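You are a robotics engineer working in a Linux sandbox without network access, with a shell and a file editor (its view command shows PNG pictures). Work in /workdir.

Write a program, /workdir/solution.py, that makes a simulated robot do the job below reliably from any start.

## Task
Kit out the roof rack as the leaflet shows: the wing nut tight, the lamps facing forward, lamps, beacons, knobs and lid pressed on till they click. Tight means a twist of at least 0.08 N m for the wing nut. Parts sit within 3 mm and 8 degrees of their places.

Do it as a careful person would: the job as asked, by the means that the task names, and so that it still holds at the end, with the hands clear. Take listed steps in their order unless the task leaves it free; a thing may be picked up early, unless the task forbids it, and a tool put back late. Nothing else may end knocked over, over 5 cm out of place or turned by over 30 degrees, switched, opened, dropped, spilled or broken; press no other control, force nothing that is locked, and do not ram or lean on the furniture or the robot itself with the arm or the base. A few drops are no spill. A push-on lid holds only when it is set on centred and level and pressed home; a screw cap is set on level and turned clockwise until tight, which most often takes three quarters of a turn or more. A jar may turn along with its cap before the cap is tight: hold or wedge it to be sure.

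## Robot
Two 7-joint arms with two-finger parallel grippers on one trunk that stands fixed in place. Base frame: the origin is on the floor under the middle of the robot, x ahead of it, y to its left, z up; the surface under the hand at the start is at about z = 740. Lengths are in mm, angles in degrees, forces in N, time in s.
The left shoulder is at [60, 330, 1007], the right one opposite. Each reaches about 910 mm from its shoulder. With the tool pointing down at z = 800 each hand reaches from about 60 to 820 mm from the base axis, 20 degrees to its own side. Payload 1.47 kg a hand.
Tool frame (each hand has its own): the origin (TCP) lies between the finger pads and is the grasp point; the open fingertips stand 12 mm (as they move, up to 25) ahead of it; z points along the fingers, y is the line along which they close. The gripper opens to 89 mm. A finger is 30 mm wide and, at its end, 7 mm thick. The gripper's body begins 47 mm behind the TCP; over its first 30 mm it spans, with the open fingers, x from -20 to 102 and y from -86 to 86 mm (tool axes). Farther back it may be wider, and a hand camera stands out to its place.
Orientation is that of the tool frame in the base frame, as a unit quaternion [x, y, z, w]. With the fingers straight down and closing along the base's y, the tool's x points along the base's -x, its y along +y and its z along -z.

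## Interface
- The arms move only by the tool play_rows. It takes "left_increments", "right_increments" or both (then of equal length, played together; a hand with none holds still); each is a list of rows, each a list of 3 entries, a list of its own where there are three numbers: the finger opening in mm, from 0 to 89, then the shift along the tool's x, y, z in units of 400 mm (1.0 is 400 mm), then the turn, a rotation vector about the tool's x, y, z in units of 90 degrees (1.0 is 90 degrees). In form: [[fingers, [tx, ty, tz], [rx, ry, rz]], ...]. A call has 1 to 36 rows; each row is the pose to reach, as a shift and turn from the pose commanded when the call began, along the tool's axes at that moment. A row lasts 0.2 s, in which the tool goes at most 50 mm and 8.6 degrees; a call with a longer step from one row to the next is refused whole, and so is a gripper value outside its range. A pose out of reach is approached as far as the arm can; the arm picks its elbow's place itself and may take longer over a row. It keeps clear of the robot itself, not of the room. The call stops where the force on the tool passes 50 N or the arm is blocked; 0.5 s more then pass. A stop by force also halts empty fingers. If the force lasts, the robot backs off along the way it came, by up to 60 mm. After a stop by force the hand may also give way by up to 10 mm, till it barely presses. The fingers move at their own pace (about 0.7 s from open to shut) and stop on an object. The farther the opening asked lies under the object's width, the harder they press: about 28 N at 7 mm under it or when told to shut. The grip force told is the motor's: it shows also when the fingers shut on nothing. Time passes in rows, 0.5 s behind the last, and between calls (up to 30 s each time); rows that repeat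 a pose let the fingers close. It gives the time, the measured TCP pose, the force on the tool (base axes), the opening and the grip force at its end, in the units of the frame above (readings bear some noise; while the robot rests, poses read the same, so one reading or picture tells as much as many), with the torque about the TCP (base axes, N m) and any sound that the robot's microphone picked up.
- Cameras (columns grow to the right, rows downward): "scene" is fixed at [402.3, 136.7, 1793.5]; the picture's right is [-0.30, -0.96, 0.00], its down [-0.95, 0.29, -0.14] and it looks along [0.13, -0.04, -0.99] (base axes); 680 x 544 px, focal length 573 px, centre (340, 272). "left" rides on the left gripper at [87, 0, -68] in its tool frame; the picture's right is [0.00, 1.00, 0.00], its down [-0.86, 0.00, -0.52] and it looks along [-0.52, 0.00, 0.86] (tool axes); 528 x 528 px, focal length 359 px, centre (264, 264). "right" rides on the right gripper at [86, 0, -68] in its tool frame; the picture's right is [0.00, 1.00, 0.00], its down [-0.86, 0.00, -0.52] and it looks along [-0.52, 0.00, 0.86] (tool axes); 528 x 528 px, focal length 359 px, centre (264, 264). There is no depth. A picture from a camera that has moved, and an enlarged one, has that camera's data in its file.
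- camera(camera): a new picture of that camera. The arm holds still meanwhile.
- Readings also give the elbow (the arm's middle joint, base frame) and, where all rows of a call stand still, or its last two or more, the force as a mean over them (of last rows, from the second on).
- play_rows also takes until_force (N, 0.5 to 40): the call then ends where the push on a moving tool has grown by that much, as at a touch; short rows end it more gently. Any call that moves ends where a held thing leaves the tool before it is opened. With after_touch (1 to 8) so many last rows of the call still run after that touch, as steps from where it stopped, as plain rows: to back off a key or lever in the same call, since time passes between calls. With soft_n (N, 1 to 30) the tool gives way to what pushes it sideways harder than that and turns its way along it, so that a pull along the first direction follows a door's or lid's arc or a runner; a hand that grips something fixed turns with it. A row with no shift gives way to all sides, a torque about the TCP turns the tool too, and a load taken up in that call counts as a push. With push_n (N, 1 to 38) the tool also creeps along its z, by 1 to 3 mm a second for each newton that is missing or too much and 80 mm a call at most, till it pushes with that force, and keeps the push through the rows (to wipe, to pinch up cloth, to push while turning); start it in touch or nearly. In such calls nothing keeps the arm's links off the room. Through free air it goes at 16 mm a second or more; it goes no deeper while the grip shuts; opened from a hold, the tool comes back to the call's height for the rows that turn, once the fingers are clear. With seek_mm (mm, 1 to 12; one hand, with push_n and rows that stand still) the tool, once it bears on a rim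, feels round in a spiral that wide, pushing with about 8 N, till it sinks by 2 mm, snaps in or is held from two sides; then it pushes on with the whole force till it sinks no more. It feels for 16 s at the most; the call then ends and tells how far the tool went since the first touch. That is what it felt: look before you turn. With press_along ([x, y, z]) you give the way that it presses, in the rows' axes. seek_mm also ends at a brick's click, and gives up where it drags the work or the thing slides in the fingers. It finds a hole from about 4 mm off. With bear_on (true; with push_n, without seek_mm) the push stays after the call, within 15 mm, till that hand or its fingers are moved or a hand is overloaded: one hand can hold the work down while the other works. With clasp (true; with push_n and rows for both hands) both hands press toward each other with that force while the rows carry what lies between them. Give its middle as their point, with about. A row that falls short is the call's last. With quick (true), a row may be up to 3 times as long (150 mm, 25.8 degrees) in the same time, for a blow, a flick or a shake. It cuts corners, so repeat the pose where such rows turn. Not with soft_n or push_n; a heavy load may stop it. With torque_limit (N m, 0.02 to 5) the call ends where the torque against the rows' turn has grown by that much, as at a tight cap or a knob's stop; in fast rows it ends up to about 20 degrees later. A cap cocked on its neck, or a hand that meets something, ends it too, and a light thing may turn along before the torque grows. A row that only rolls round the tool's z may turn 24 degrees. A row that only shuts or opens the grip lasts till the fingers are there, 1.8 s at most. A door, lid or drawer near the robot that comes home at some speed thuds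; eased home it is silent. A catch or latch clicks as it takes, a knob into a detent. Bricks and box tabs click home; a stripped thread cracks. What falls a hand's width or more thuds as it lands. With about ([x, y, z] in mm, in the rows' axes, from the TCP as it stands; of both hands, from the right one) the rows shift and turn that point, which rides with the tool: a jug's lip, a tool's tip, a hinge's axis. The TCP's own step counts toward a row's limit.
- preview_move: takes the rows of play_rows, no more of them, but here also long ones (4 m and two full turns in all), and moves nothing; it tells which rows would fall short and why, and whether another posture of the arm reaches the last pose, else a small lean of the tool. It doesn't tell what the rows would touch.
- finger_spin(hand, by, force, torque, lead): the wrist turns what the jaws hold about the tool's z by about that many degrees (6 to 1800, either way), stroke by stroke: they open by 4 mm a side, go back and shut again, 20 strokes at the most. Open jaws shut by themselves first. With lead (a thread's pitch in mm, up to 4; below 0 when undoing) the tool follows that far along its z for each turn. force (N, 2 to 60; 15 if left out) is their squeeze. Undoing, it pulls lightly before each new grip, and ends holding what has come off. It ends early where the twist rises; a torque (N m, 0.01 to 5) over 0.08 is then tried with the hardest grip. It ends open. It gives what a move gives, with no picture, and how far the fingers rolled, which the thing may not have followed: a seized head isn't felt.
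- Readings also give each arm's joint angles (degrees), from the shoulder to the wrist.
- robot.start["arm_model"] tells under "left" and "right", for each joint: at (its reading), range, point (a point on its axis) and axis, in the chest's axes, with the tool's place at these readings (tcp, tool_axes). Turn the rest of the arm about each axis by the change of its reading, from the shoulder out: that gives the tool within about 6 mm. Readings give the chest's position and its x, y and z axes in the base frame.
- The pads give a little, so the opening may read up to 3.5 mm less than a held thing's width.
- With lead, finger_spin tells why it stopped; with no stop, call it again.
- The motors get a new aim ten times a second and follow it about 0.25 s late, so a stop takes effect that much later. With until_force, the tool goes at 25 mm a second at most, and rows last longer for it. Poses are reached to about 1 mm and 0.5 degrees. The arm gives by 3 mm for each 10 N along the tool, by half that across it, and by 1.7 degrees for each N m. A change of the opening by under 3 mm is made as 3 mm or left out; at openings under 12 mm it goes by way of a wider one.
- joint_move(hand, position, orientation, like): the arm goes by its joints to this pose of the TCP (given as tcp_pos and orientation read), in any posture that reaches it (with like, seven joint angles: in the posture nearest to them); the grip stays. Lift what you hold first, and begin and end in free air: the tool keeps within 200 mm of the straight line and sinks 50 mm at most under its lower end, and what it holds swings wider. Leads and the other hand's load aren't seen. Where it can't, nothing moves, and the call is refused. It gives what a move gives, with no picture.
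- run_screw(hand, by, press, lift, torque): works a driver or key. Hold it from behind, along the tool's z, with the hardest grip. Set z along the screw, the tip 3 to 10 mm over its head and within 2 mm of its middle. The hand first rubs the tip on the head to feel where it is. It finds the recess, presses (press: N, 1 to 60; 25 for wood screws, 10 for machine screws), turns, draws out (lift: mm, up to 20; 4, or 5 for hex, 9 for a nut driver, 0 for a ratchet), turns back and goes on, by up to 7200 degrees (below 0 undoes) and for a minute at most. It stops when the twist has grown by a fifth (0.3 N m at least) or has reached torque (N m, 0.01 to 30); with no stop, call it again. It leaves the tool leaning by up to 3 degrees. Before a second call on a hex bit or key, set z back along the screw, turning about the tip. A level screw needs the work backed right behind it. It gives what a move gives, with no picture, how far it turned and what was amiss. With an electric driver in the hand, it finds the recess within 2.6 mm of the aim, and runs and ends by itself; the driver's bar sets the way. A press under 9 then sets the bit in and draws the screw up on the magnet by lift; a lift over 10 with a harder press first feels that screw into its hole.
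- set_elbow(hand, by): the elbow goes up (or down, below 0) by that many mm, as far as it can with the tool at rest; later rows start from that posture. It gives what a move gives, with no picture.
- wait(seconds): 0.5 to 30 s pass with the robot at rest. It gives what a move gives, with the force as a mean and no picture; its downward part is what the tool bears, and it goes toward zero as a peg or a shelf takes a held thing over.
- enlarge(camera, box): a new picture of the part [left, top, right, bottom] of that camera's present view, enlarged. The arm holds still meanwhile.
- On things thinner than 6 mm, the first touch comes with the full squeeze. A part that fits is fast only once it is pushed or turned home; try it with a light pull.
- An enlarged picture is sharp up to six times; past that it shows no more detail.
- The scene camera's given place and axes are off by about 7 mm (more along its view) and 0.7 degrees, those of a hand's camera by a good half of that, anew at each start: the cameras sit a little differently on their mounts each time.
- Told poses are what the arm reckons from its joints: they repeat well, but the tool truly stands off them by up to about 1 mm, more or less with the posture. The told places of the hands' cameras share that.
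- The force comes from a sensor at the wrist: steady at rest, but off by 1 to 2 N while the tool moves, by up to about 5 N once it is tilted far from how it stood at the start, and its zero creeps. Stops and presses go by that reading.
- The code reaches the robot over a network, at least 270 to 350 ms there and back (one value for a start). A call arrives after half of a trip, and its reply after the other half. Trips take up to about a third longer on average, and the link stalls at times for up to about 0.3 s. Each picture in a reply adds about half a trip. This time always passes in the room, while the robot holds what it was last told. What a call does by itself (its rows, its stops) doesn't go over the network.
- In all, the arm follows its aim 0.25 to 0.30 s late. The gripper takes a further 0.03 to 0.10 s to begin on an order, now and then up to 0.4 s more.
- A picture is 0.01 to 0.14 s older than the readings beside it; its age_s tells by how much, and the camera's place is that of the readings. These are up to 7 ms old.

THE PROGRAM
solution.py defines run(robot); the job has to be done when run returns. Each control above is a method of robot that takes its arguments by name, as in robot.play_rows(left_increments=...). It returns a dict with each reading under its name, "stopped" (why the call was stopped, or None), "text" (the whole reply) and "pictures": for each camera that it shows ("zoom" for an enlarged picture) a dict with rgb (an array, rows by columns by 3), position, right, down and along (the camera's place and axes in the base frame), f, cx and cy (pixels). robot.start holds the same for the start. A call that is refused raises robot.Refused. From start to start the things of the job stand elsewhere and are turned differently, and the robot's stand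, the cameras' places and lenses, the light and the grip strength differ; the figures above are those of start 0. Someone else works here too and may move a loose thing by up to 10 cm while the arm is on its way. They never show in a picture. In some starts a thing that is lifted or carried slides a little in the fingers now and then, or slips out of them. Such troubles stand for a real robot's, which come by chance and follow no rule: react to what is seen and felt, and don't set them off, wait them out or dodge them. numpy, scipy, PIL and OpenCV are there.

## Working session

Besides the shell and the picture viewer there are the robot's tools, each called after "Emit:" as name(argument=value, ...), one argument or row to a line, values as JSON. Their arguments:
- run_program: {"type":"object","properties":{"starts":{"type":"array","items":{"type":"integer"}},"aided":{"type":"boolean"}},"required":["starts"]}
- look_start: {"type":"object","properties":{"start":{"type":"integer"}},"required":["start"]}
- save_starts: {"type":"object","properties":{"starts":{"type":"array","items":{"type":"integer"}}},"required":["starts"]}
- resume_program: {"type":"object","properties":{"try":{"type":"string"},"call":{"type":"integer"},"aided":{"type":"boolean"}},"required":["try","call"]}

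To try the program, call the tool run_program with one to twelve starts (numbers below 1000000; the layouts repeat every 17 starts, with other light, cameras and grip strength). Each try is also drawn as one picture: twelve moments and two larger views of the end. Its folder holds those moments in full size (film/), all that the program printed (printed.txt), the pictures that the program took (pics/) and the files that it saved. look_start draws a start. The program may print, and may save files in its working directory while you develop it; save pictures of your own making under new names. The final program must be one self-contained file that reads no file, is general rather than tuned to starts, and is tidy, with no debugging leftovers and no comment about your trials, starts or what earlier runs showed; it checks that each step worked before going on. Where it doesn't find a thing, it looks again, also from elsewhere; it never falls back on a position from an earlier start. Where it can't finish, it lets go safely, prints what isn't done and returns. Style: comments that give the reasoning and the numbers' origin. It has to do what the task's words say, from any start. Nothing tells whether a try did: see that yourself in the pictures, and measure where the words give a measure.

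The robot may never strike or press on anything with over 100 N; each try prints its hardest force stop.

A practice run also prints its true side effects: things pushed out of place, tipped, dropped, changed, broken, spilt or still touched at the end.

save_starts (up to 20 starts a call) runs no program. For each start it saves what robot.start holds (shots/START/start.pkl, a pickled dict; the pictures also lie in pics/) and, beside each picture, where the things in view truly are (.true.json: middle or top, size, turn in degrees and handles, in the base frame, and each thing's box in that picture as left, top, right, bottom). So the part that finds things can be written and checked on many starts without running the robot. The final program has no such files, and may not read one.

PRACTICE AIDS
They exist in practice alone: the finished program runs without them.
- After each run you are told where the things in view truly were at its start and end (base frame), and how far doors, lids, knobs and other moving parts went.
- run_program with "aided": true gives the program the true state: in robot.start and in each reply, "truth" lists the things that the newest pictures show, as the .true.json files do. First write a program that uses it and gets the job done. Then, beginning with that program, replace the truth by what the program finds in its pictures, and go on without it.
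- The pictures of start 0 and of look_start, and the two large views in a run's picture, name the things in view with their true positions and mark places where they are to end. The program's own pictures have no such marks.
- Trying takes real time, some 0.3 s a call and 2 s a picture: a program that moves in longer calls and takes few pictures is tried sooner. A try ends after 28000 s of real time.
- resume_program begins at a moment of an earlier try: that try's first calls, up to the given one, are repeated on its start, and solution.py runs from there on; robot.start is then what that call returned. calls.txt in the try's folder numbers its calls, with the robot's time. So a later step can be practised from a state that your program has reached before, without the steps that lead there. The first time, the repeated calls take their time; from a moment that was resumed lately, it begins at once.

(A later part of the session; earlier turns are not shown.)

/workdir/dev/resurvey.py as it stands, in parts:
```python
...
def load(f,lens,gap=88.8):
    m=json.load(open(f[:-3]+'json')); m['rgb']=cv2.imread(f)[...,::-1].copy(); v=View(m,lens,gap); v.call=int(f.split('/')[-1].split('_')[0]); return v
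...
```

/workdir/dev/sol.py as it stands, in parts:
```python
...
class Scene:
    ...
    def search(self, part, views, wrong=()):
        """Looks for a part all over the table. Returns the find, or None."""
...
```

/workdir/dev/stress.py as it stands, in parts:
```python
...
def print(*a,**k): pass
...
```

```bash
cd /workdir; grep -n -A75 "def plan" src/g_planner.py | head -130; grep -n "\.step\b" src/*.py; python - <<'E'
import re,glob,numpy as np
out={}
for f in glob.glob('/workdir/runs/03[0-9]*/log.txt')+glob.glob('/workdir/runs/04*/log.txt'):
    last=None
    for l in open(f):
        m=re.search(r' high \[([^\]]*)\]',l)
        if m: last=np.array(m.group(1).split(),float)
        m=re.search(r' mounted (.*) (True|False)',l)
        if m and last is not None: out.setdefault(m.group(1),[]).append(round(float(np.hypot(*last[3:5])),1))
for k,v in out.items(): print('tilt at release',k,len(v),sorted(v)[-5:])
E
```

```text
241:    def plan(self, goal):
242-        """Returns the next move, and whether it ends at the goal."""
243-        starts, goals = alike(self.kind, self.part.pose), alike(self.kind, goal)
244-        taking = self.table(starts, PICK_PLAY)
245-        wanted = np.isfinite(taking).any((0, 1))
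246-        mounting = self.mounting(goals)
247-        up = starts[0][2, :3]
248-        # The tilt of a small part is not seen well enough to make up for it, so it is stood flat first.
249-        upright = angle_between(up, Z) < (32 if self.kind.shape.radius > 40 else 4)
250-        direct = self.cheapest(starts, taking, goals, mounting) if upright else None
251-        if direct and direct.price < 25:
252-            return direct, True
253-        # A part that stands flat gains nothing by being set down where it is.
254-        spots = [spot for spot in self.spots() if up[2] < 0.999 or np.linalg.norm((spot - self.part.middle)[:2]) > 20]
255-        from_upright = self.onward(self.resting(Z, spots), mounting)
256-        moves = [self.cheapest(starts, taking, *self.setting_down(Z, spots, up, from_upright, wanted))]
257-        if direct and (not moves[0] or direct.price < moves[0].price + 10):
258-            return direct, True
259-        # Laying it down anew is one more move, which is given the price of 10 for its own risks.
260-        if up[2] < 0.5 and any(r[2] == 0 for r in self.kind.rests) and (not moves[0] or moves[0].price > 45):
261-            rest = min((r for r in self.kind.rests if r[2] == 0), key=lambda r: angle_between(r, up))
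262-            from_lying = self.onward(self.resting(rest, spots), self.setting_down(Z, spots, rest, from_upright, True)[1])
263-            moves.append(self.cheapest(starts, taking, *self.setting_down(rest, spots, up, from_lying + 10, wanted)))
264-        if not any(moves):
265-            raise Cornered(f'no hand can take the {self.kind.name} as it lies')
266-        return min((move for move in moves if move), key=lambda move: move.price), False
src/d_scene.py:15:        self.step = None      # the step for which it has been set on the rack
src/i_job.py:84:        part.left_at, part.pose, part.step = part.middle, None, None
src/i_job.py:153:        part.step, part.fast = step, self.clicked()
src/i_job.py:328:            part.step = step
src/i_job.py:338:            part.step = None
src/i_job.py:364:        loose = sorted((part for part in self.scene.parts if part.kind is step.kind and part.step in (None, step)),
src/i_job.py:365:                       key=lambda part: (part.step is None, 0 if part.pose is None else -part.middle[0]))
tilt at release wheel 13 [0.3, 0.4, 0.4, 0.8, 0.8]
tilt at release wing nut 13 [0.5, 0.5, 0.5, 0.5, 0.5]
tilt at release sand ladder 25 [0.4, 0.4, 0.5, 0.5, 0.6]
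tilt at release knob 26 [0.4, 0.5, 0.5, 0.6, 0.6]
tilt at release beacon 27 [0.4, 0.4, 0.5, 0.5, 1.6]
tilt at release cooler 13 [0.3, 0.3, 0.4, 0.5, 0.5]
tilt at release lid 13 [0.3, 0.3, 0.3, 0.4, 0.4]
tilt at release extinguisher 13 [0.3, 0.3, 0.4, 0.4, 0.5]
tilt at release gas bottle 13 [0.3, 0.4, 0.4, 0.4, 0.5]
tilt at release red can 14 [0.4, 0.4, 0.4, 0.5, 0.5]
tilt at release green can 13 [0.4, 0.5, 0.5, 0.6, 0.6]
tilt at release blue can 13 [0.3, 0.3, 0.5, 0.5, 0.5]
tilt at release lamp 52 [0.5, 0.5, 0.5, 0.5, 0.5]
```

```bash
cd /workdir; cp dev/final.py solution.py; cp dev/final.py dev/final_047.py; rm -rf dev/src_047; cp -r src dev/src_047; python -m py_compile solution.py && echo ok; rm -rf __pycache__; grep -c "DEV" solution.py; awk 'length>125' solution.py | wc -l
```

```text
ok
0
0
```

Emit:
run_program(
  starts=[173,175,178,187],
)

```text
start 173: the program ran to its end; ended at 2360 s after 1058 calls; force stops 0; side effects: none; picture: runs/047_start173/film.png
truly, at the start (base frame, mm): model jerry can middle [612.0, 109.0, 772.0], turned 158.0 degrees; model jerry can middle [397.0, -189.0, 772.0], turned -170.0 degrees; model jerry can middle [468.0, -355.0, 767.0], turned -107.0 degrees; model cooler middle [580.0, -202.0, 762.0], turned -24.0 degrees; model gas bottle middle [709.0, -208.0, 772.0], turned -95.0 degrees; model fire extinguisher middle [478.0, -264.0, 772.0], turned -164.0 degrees; spare wheel middle [654.0, 288.0, 762.0], turned -159.0 degrees; sand ladder middle [497.0, 245.0, 762.0], turned -90.0 degrees; sand ladder middle [497.0, 183.0, 762.0], turned -90.0 degrees; cooler lid middle [387.0, -298.0, 753.0], turned 70.0 degrees; wing nut middle [729.0, -37.0, 751.0], turned 153.0 degrees; ladder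 knob middle [747.0, 21.0, 746.0], turned 93.0 degrees; ladder knob middle [522.0, 148.0, 755.0], turned -90.0 degrees; beacon middle [583.0, 167.0, 757.0], turned 87.0 degrees; beacon middle [447.0, 291.0, 748.0], turned -10.0 degrees; spot lamp middle [371.0, 46.0, 748.0], turned 163.0 degrees
truly, at the end (base frame, mm): model jerry can middle [479.0, 20.0, 792.0], turned -90.0 degrees; model jerry can middle [478.0, -30.0, 792.0], turned -90.0 degrees; model jerry can middle [478.0, -79.0, 792.0], turned -90.0 degrees; model cooler middle [532.0, 13.0, 782.0], turned 90.0 degrees; model gas bottle middle [532.0, -47.0, 792.0], turned -114.0 degrees; model fire extinguisher middle [532.0, -88.0, 792.0], turned -90.0 degrees; spare wheel middle [622.0, -2.0, 784.0], turned -37.0 degrees; sand ladder middle [618.0, -82.0, 786.0], turned -90.0 degrees; sand ladder middle [617.0, -82.0, 780.0], turned 90.0 degrees; cooler lid middle [532.0, 13.0, 797.0], turned 90.0 degrees; wing nut middle [622.0, -3.0, 807.0], turned 0.0 degrees; ladder knob middle [581.0, -82.0, 796.0], turned 136.0 degrees; ladder knob middle [653.0, -82.0, 796.0], turned -146.0 degrees; beacon middle [682.0, 38.0, 794.0], turned 78.0 degrees; beacon middle [682.0, -98.0, 794.0], turned -180.0 degrees; spot lamp middle [436.0, -87.0, 799.0], turned -89.0 degrees
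The rack is kitted out.

start 175: the program ran to its end; ended at 2215 s after 1017 calls; force stops 0; side effects: none; picture: runs/047_start175/film.png
truly, at the start (base frame, mm): model jerry can middle [799.0, -48.0, 748.0], turned -155.0 degrees; model jerry can middle [770.0, -116.0, 772.0], turned -71.0 degrees; model jerry can middle [565.0, -200.0, 772.0], turned 47.0 degrees; model cooler middle [535.0, -111.0, 762.0], turned -174.0 degrees; model gas bottle middle [702.0, -160.0, 772.0], turned 76.0 degrees; model fire extinguisher middle [837.0, -250.0, 763.0], turned -135.0 degrees; spare wheel middle [745.0, 186.0, 764.0], turned -54.0 degrees; sand ladder middle [547.0, 295.0, 762.0], turned -90.0 degrees; sand ladder middle [547.0, 233.0, 762.0], turned -90.0 degrees; cooler lid middle [673.0, -222.0, 755.0], turned -78.0 degrees; wing nut middle [521.0, 182.0, 755.0], turned 102.0 degrees; ladder knob middle [649.0, 190.0, 755.0], turned 77.0 degrees; ladder knob middle [412.0, 118.0, 746.0], turned 22.0 degrees; beacon middle [640.0, 148.0, 757.0], turned -168.0 degrees; beacon middle [792.0, 21.0, 748.0], turned 11.0 degrees; spot lamp middle [431.0, -110.0, 750.0], turned 19.0 degrees
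truly, at the end (base frame, mm): model jerry can middle [528.0, 70.0, 792.0], turned -90.0 degrees; model jerry can middle [527.0, 20.0, 792.0], turned -90.0 degrees; model jerry can middle [527.0, -30.0, 792.0], turned -90.0 degrees; model cooler middle [581.0, 62.0, 782.0], turned 90.0 degrees; model gas bottle middle [581.0, 2.0, 792.0], turned 23.0 degrees; model fire extinguisher middle [581.0, -38.0, 792.0], turned -91.0 degrees; spare wheel middle [671.0, 46.0, 784.0], turned -174.0 degrees; sand ladder middle [666.0, -33.0, 786.0], turned -90.0 degrees; sand ladder middle [666.0, -32.0, 780.0], turned -90.0 degrees; cooler lid middle [581.0, 62.0, 797.0], turned -90.0 degrees; wing nut middle [671.0, 47.0, 807.0], turned 180.0 degrees; ladder knob middle [630.0, -32.0, 796.0], turned -133.0 degrees; ladder knob middle [702.0, -32.0, 796.0], turned -64.0 degrees; beacon middle [731.0, -48.0, 794.0], turned 142.0 degrees; beacon middle [732.0, 88.0, 794.0], turned 50.0 degrees; spot lamp middle [485.0, 1.0, 799.0], turned -89.0 degrees
The rack is kitted out.

start 178: the program ran to its end; ended at 2143 s after 992 calls; force stops 0; side effects: none; picture: runs/047_start178/film.png
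truly, at the start (base frame, mm): model jerry can middle [764.0, -279.0, 772.0], turned 149.0 degrees; model jerry can middle [539.0, -307.0, 763.0], turned 158.0 degrees; model jerry can middle [765.0, -176.0, 772.0], turned 160.0 degrees; model cooler middle [623.0, -173.0, 762.0], turned -123.0 degrees; model gas bottle middle [567.0, -254.0, 772.0], turned 159.0 degrees; model fire extinguisher middle [686.0, -203.0, 772.0], turned 35.0 degrees; spare wheel middle [684.0, 344.0, 761.0], turned -37.0 degrees; sand ladder middle [547.0, 295.0, 762.0], turned -90.0 degrees; sand ladder middle [547.0, 233.0, 762.0], turned -90.0 degrees; cooler lid middle [776.0, -116.0, 754.0], turned -109.0 degrees; wing nut middle [738.0, 142.0, 755.0], turned 11.0 degrees; ladder knob middle [807.0, 95.0, 746.0], turned 62.0 degrees; ladder knob middle [690.0, -92.0, 755.0], turned 155.0 degrees; beacon middle [568.0, -87.0, 757.0], turned 177.0 degrees; beacon middle [416.0, -52.0, 748.0], turned 136.0 degrees; spot lamp middle [451.0, -147.0, 757.0], turned 167.0 degrees
truly, at the end (base frame, mm): model jerry can middle [528.0, 70.0, 792.0], turned -90.0 degrees; model jerry can middle [528.0, 21.0, 792.0], turned -91.0 degrees; model jerry can middle [528.0, -30.0, 792.0], turned -90.0 degrees; model cooler middle [582.0, 62.0, 782.0], turned -90.0 degrees; model gas bottle middle [581.0, 2.0, 792.0], turned 66.0 degrees; model fire extinguisher middle [582.0, -38.0, 792.0], turned -90.0 degrees; spare wheel middle [673.0, 47.0, 784.0], turned -83.0 degrees; sand ladder middle [666.0, -32.0, 786.0], turned -90.0 degrees; sand ladder middle [667.0, -32.0, 780.0], turned -90.0 degrees; cooler lid middle [582.0, 62.0, 797.0], turned -90.0 degrees; wing nut middle [672.0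, 47.0, 807.0], turned 0.0 degrees; ladder knob middle [631.0, -32.0, 796.0], turned 116.0 degrees; ladder knob middle [703.0, -32.0, 796.0], turned 158.0 degrees; beacon middle [732.0, 88.0, 794.0], turned -77.0 degrees; beacon middle [732.0, -48.0, 794.0], turned -178.0 degrees; spot lamp middle [486.0, 39.0, 799.0], turned -90.0 degrees
The rack is kitted out.

start 187: the program ran to its end; ended at 2253 s after 967 calls; force stops 0; side effects: none; picture: runs/047_start187/film.png
truly, at the start (base frame, mm): model jerry can middle [422.0, -47.0, 763.0], turned 66.0 degrees; model jerry can middle [532.0, -260.0, 763.0], turned -6.0 degrees; model jerry can middle [589.0, -71.0, 772.0], turned 72.0 degrees; model cooler middle [736.0, 189.0, 762.0], turned -156.0 degrees; model gas bottle middle [688.0, -161.0, 772.0], turned 32.0 degrees; model fire extinguisher middle [786.0, 24.0, 763.0], turned -174.0 degrees; spare wheel middle [780.0, 351.0, 762.0], turned -158.0 degrees; sand ladder middle [547.0, 345.0, 762.0], turned -90.0 degrees; sand ladder middle [547.0, 283.0, 762.0], turned -90.0 degrees; cooler lid middle [698.0, -84.0, 755.0], turned -47.0 degrees; wing nut middle [463.0, 354.0, 755.0], turned 106.0 degrees; ladder knob middle [415.0, 66.0, 746.0], turned 115.0 degrees; ladder knob middle [499.0, 231.0, 755.0], turned 27.0 degrees; beacon middle [468.0, -67.0, 757.0], turned -149.0 degrees; beacon middle [453.0, 267.0, 757.0], turned -132.0 degrees; spot lamp middle [432.0, -100.0, 748.0], turned -164.0 degrees
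truly, at the end (base frame, mm): model jerry can middle [528.0, 121.0, 792.0], turned -90.0 degrees; model jerry can middle [528.0, 71.0, 792.0], turned -90.0 degrees; model jerry can middle [529.0, 21.0, 792.0], turned -90.0 degrees; model cooler middle [583.0, 112.0, 782.0], turned 90.0 degrees; model gas bottle middle [582.0, 52.0, 792.0], turned -90.0 degrees; model fire extinguisher middle [582.0, 12.0, 792.0], turned -90.0 degrees; spare wheel middle [673.0, 97.0, 784.0], turned 97.0 degrees; sand ladder middle [668.0, 18.0, 786.0], turned -90.0 degrees; sand ladder middle [668.0, 18.0, 780.0], turned -91.0 degrees; cooler lid middle [583.0, 112.0, 797.0], turned -90.0 degrees; wing nut middle [673.0, 97.0, 807.0], turned 0.0 degrees; ladder knob middle [703.0, 18.0, 796.0], turned 61.0 degrees; ladder knob middle [631.0, 18.0, 796.0], turned -45.0 degrees; beacon middle [733.0, 138.0, 794.0], turned -105.0 degrees; beacon middle [732.0, 2.0, 794.0], turned 120.0 degrees; spot lamp middle [486.0, 14.0, 799.0], turned -90.0 degrees
The rack is kitted out.
```

Emit:
run_program(
  starts=[174,179,180,181],
)

```text
start 174: the program ran to its end; ended at 2614 s after 1145 calls; force stops 0; side effects: none; picture: runs/048_start174/film.png
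truly, at the start (base frame, mm): model jerry can middle [500.0, -205.0, 772.0], turned -153.0 degrees; model jerry can middle [853.0, -76.0, 757.0], turned 157.0 degrees; model jerry can middle [731.0, -147.0, 772.0], turned 78.0 degrees; model cooler middle [482.0, 39.0, 760.0], turned 156.0 degrees; model gas bottle middle [693.0, -304.0, 772.0], turned -166.0 degrees; model fire extinguisher middle [877.0, -286.0, 763.0], turned 62.0 degrees; spare wheel middle [767.0, 284.0, 762.0], turned 16.0 degrees; sand ladder middle [597.0, 245.0, 762.0], turned -90.0 degrees; sand ladder middle [597.0, 183.0, 762.0], turned -90.0 degrees; cooler lid middle [595.0, -272.0, 755.0], turned -157.0 degrees; wing nut middle [829.0, 192.0, 749.0], turned -85.0 degrees; ladder knob middle [525.0, 293.0, 746.0], turned -65.0 degrees; ladder knob middle [744.0, 90.0, 755.0], turned 109.0 degrees; beacon middle [850.0, 19.0, 748.0], turned -100.0 degrees; beacon middle [509.0, -154.0, 757.0], turned -54.0 degrees; spot lamp middle [622.0, -364.0, 748.0], turned 123.0 degrees
truly, at the end (base frame, mm): model jerry can middle [577.0, 20.0, 792.0], turned -90.0 degrees; model jerry can middle [577.0, -30.0, 792.0], turned -90.0 degrees; model jerry can middle [578.0, -80.0, 792.0], turned -90.0 degrees; model cooler middle [631.0, 12.0, 782.0], turned -90.0 degrees; model gas bottle middle [632.0, -47.0, 792.0], turned 127.0 degrees; model fire extinguisher middle [632.0, -87.0, 792.0], turned -89.0 degrees; spare wheel middle [722.0, -2.0, 784.0], turned -88.0 degrees; sand ladder middle [717.0, -81.0, 786.0], turned 90.0 degrees; sand ladder middle [717.0, -81.0, 780.0], turned -90.0 degrees; cooler lid middle [631.0, 12.0, 797.0], turned -90.0 degrees; wing nut middle [721.0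, -2.0, 807.0], turned 1.0 degrees; ladder knob middle [753.0, -81.0, 796.0], turned -129.0 degrees; ladder knob middle [681.0, -81.0, 796.0], turned 103.0 degrees; beacon middle [782.0, -97.0, 794.0], turned -174.0 degrees; beacon middle [781.0, 39.0, 794.0], turned 70.0 degrees; spot lamp middle [536.0, -49.0, 799.0], turned -90.0 degrees
The rack is kitted out.

start 179: the program ran to its end; ended at 2051 s after 968 calls; force stops 0; side effects: none; picture: runs/048_start179/film.png
truly, at the start (base frame, mm): model jerry can middle [743.0, 48.0, 767.0], turned -26.0 degrees; model jerry can middle [543.0, -169.0, 772.0], turned 93.0 degrees; model jerry can middle [575.0, -361.0, 763.0], turned -22.0 degrees; model cooler middle [604.0, -211.0, 762.0], turned 52.0 degrees; model gas bottle middle [627.0, -284.0, 772.0], turned 109.0 degrees; model fire extinguisher middle [741.0, -235.0, 763.0], turned -173.0 degrees; spare wheel middle [676.0, 269.0, 764.0], turned -174.0 degrees; sand ladder middle [497.0, 245.0, 762.0], turned -90.0 degrees; sand ladder middle [497.0, 183.0, 762.0], turned -90.0 degrees; cooler lid middle [701.0, -305.0, 755.0], turned 163.0 degrees; wing nut middle [578.0, 160.0, 755.0], turned -97.0 degrees; ladder knob middle [511.0, 77.0, 755.0], turned -54.0 degrees; ladder knob middle [417.0, 101.0, 755.0], turned 85.0 degrees; beacon middle [633.0, 143.0, 757.0], turned 3.0 degrees; beacon middle [367.0, 45.0, 748.0], turned 101.0 degrees; spot lamp middle [395.0, -141.0, 757.0], turned -81.0 degrees
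truly, at the end (base frame, mm): model jerry can middle [478.0, 20.0, 792.0], turned -91.0 degrees; model jerry can middle [477.0, -29.0, 792.0], turned -91.0 degrees; model jerry can middle [477.0, -79.0, 792.0], turned -91.0 degrees; model cooler middle [531.0, 12.0, 782.0], turned 89.0 degrees; model gas bottle middle [531.0, -48.0, 792.0], turned 11.0 degrees; model fire extinguisher middle [531.0, -88.0, 792.0], turned -91.0 degrees; spare wheel middle [622.0, -4.0, 784.0], turned 177.0 degrees; sand ladder middle [616.0, -83.0, 780.0], turned -91.0 degrees; sand ladder middle [615.0, -82.0, 786.0], turned -90.0 degrees; cooler lid middle [531.0, 12.0, 797.0], turned 89.0 degrees; wing nut middle [622.0, -4.0, 807.0], turned 180.0 degrees; ladder knob middle [580.0, -83.0, 796.0], turned 149.0 degrees; ladder knob middle [652.0, -83.0, 796.0], turned -80.0 degrees; beacon middle [682.0, 36.0, 794.0], turned 31.0 degrees; beacon middle [681.0, -100.0, 794.0], turned -172.0 degrees; spot lamp middle [435.0, -48.0, 799.0], turned -90.0 degrees
Trouble with the lid: the lid slipped out of the fingers.
The rack is kitted out.

start 180: the program ran to its end; ended at 2256 s after 1024 calls; force stops 0; side effects: none; picture: runs/048_start180/film.png
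truly, at the start (base frame, mm): model jerry can middle [701.0, -313.0, 772.0], turned 91.0 degrees; model jerry can middle [393.0, -213.0, 772.0], turned 11.0 degrees; model jerry can middle [516.0, -249.0, 772.0], turned 139.0 degrees; model cooler middle [463.0, -361.0, 758.0], turned -75.0 degrees; model gas bottle middle [756.0, -212.0, 754.0], turned 93.0 degrees; model fire extinguisher middle [644.0, -139.0, 772.0], turned -71.0 degrees; spare wheel middle [629.0, 205.0, 764.0], turned 154.0 degrees; sand ladder middle [497.0, 245.0, 762.0], turned -90.0 degrees; sand ladder middle [497.0, 183.0, 762.0], turned -90.0 degrees; cooler lid middle [593.0, -318.0, 755.0], turned -102.0 degrees; wing nut middle [799.0, 262.0, 746.0], turned -176.0 degrees; ladder knob middle [507.0, -140.0, 755.0], turned -27.0 degrees; ladder knob middle [597.0, 293.0, 746.0], turned -102.0 degrees; beacon middle [373.0, 89.0, 748.0], turned -138.0 degrees; beacon middle [407.0, 127.0, 757.0], turned -70.0 degrees; spot lamp middle [372.0, -150.0, 748.0], turned 123.0 degrees
truly, at the end (base frame, mm): model jerry can middle [478.0, 20.0, 792.0], turned -90.0 degrees; model jerry can middle [478.0, -30.0, 792.0], turned -90.0 degrees; model jerry can middle [478.0, -80.0, 792.0], turned -90.0 degrees; model cooler middle [531.0, 12.0, 782.0], turned 90.0 degrees; model gas bottle middle [532.0, -48.0, 792.0], turned -65.0 degrees; model fire extinguisher middle [532.0, -88.0, 792.0], turned -90.0 degrees; spare wheel middle [622.0, -3.0, 784.0], turned 38.0 degrees; sand ladder middle [617.0, -83.0, 786.0], turned -90.0 degrees; sand ladder middle [618.0, -82.0, 780.0], turned -90.0 degrees; cooler lid middle [531.0, 12.0, 797.0], turned -90.0 degrees; wing nut middle [622.0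, -3.0, 807.0], turned 0.0 degrees; ladder knob middle [653.0, -82.0, 796.0], turned -62.0 degrees; ladder knob middle [581.0, -82.0, 796.0], turned -115.0 degrees; beacon middle [682.0, -98.0, 794.0], turned -179.0 degrees; beacon middle [682.0, 38.0, 794.0], turned 172.0 degrees; spot lamp middle [436.0, -87.0, 799.0], turned -91.0 degrees
The rack is kitted out.

start 181: the program ran to its end; ended at 2343 s after 1092 calls; force stops 0; side effects: none; picture: runs/048_start181/film.png
truly, at the start (base frame, mm): model jerry can middle [443.0, -125.0, 772.0], turned 19.0 degrees; model jerry can middle [619.0, -116.0, 772.0], turned 65.0 degrees; model jerry can middle [405.0, -16.0, 772.0], turned 93.0 degrees; model cooler middle [539.0, -261.0, 753.0], turned -173.0 degrees; model gas bottle middle [758.0, 64.0, 754.0], turned 89.0 degrees; model fire extinguisher middle [365.0, -183.0, 748.0], turned -106.0 degrees; spare wheel middle [657.0, 315.0, 764.0], turned -90.0 degrees; sand ladder middle [497.0, 345.0, 762.0], turned -90.0 degrees; sand ladder middle [497.0, 283.0, 762.0], turned -90.0 degrees; cooler lid middle [708.0, -91.0, 755.0], turned -32.0 degrees; wing nut middle [728.0, 167.0, 748.0], turned -65.0 degrees; ladder knob middle [413.0, 183.0, 755.0], turned 18.0 degrees; ladder knob middle [652.0, 218.0, 755.0], turned 126.0 degrees; beacon middle [702.0, 395.0, 748.0], turned 21.0 degrees; beacon middle [808.0, 318.0, 748.0], turned 7.0 degrees; spot lamp middle [508.0, 202.0, 757.0], turned -159.0 degrees
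truly, at the end (base frame, mm): model jerry can middle [478.0, 121.0, 792.0], turned -89.0 degrees; model jerry can middle [478.0, 70.0, 792.0], turned -90.0 degrees; model jerry can middle [478.0, 20.0, 792.0], turned -90.0 degrees; model cooler middle [531.0, 112.0, 782.0], turned -90.0 degrees; model gas bottle middle [531.0, 52.0, 792.0], turned -134.0 degrees; model fire extinguisher middle [532.0, 12.0, 792.0], turned -89.0 degrees; spare wheel middle [622.0, 97.0, 784.0], turned -167.0 degrees; sand ladder middle [617.0, 19.0, 780.0], turned -90.0 degrees; sand ladder middle [618.0, 19.0, 786.0], turned -90.0 degrees; cooler lid middle [531.0, 112.0, 797.0], turned -90.0 degrees; wing nut middle [622.0, 98.0, 807.0], turned 0.0 degrees; ladder knob middle [653.0, 19.0, 796.0], turned -155.0 degrees; ladder knob middle [581.0, 19.0, 796.0], turned 84.0 degrees; beacon middle [682.0, 139.0, 794.0], turned -152.0 degrees; beacon middle [682.0, 3.0, 794.0], turned -34.0 degrees; spot lamp middle [436.0, 51.0, 799.0], turned -90.0 degrees
Trouble with the wing nut: the wing nut did not come between the fingers.
Trouble with the wing nut: no room can be made for the wing nut.
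The rack is kitted out.
```

```bash
cd /workdir; export OMP_NUM_THREADS=1 OPENBLAS_NUM_THREADS=1; python - <<'E'
import cv2,numpy as np,glob
ims=[]
for d in ['046_start171','046_start172']+[p[5:] for p in sorted(glob.glob('runs/04[78]_start*'))]:
    fs=sorted(glob.glob(f'runs/{d}/pics/*.png'),key=lambda f:int(f.split('/')[-1].split('_')[0]))
    import json
    wide=[f for f in fs[-12:] if 'zoom' in f and json.load(open(f[:-3]+'json'))['f']<600][-2:]
    for f in wide:
        im=cv2.resize((255*(cv2.imread(f)/255.)**.75).astype('u1'),(380,380),interpolation=cv2.INTER_AREA); cv2.putText(im,d,(4,16),0,.55,(255,255,0),2); ims.append(im)
while len(ims)%5: ims.append(ims[0]*0)
cv2.imwrite('view/a.png',np.vstack([np.hstack(ims[i:i+5]) for i in range(0,len(ims),5)]))
E
cmp solution.py dev/final_047.py && cmp solution.py runs/048_start181/solution.py && echo "final file = tested file"; grep -n -i -E "open\(|truth|DEV|pickle|import " solution.py | head -20; grep -n "print(" solution.py
```

```text
final file = tested file
13:import collections
14:import contextlib
15:import functools
16:import itertools
17:import re
19:import cv2
20:import numpy as np
21:from scipy import ndimage
22:from scipy.spatial import ConvexHull, QhullError
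23:from scipy.spatial.transform import Rotation, Slerp
2271:                print(f'Trouble with the {part.kind.name}: {trouble}.')
2309:            print(f'Trouble with the first look round: {trouble}.')
2315:    print('Not done: ' + ', '.join(missing) + '.' if missing else 'The rack is kitted out.')
```

View /workdir/view/a.png

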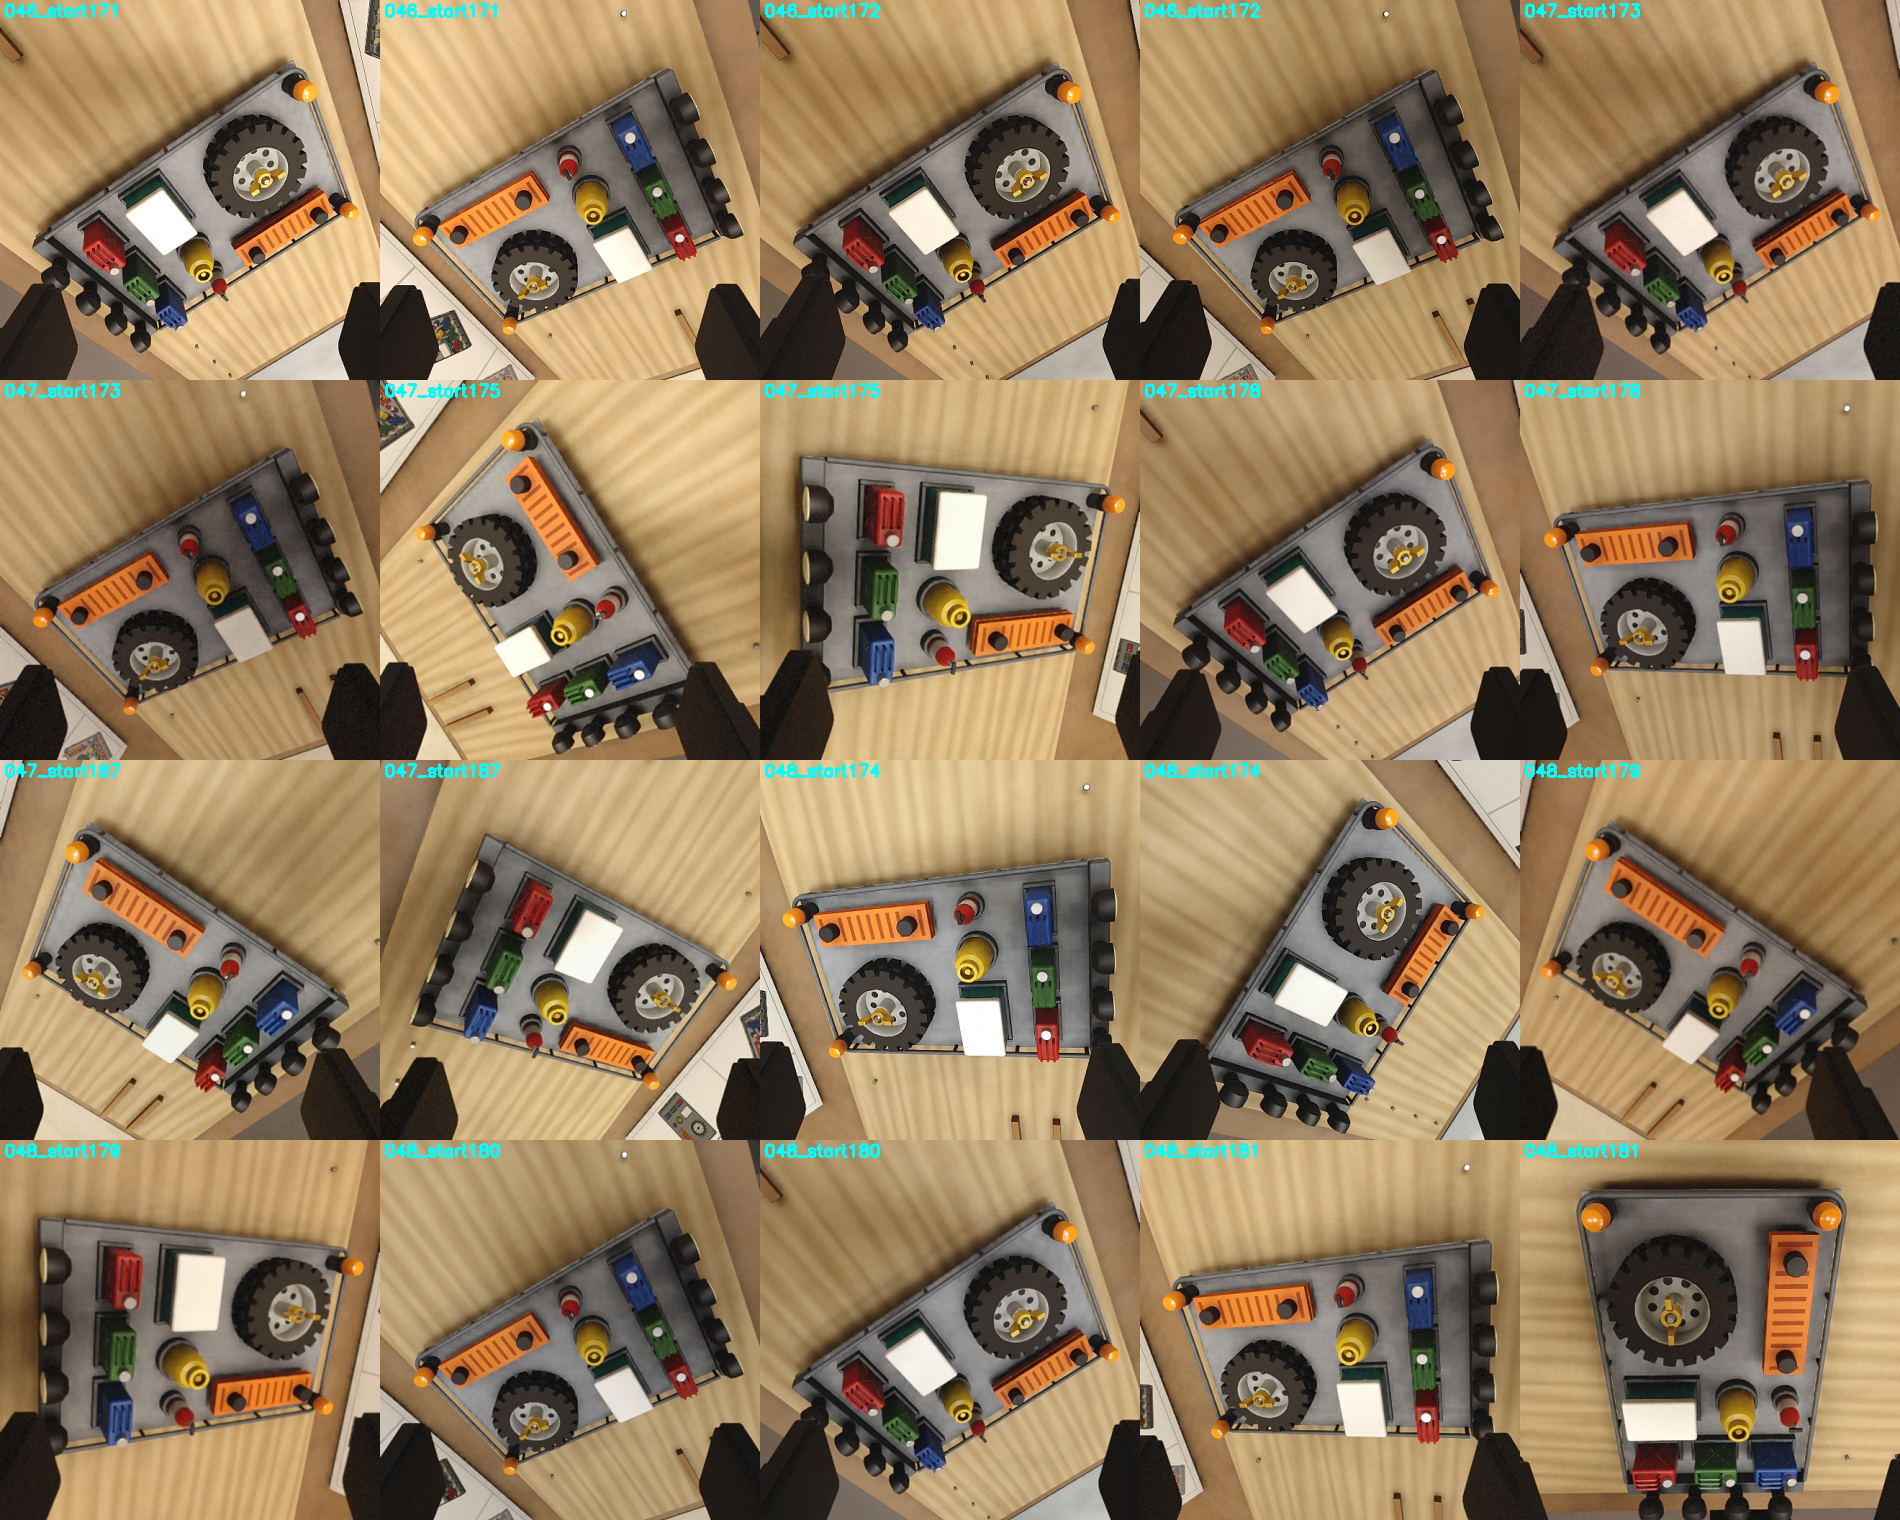

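View /workdir/runs/048_start181/film.png

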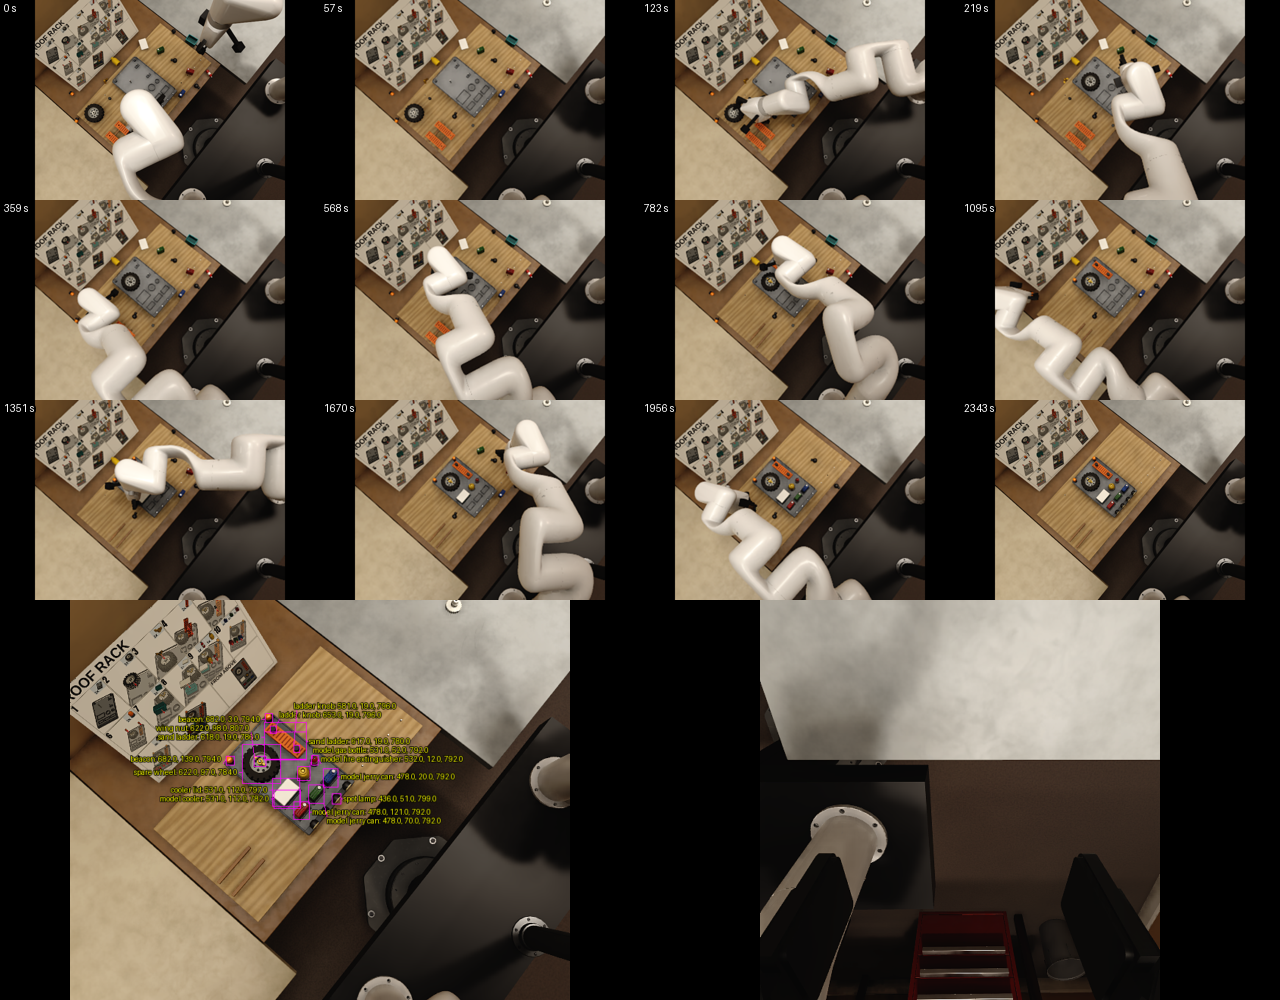

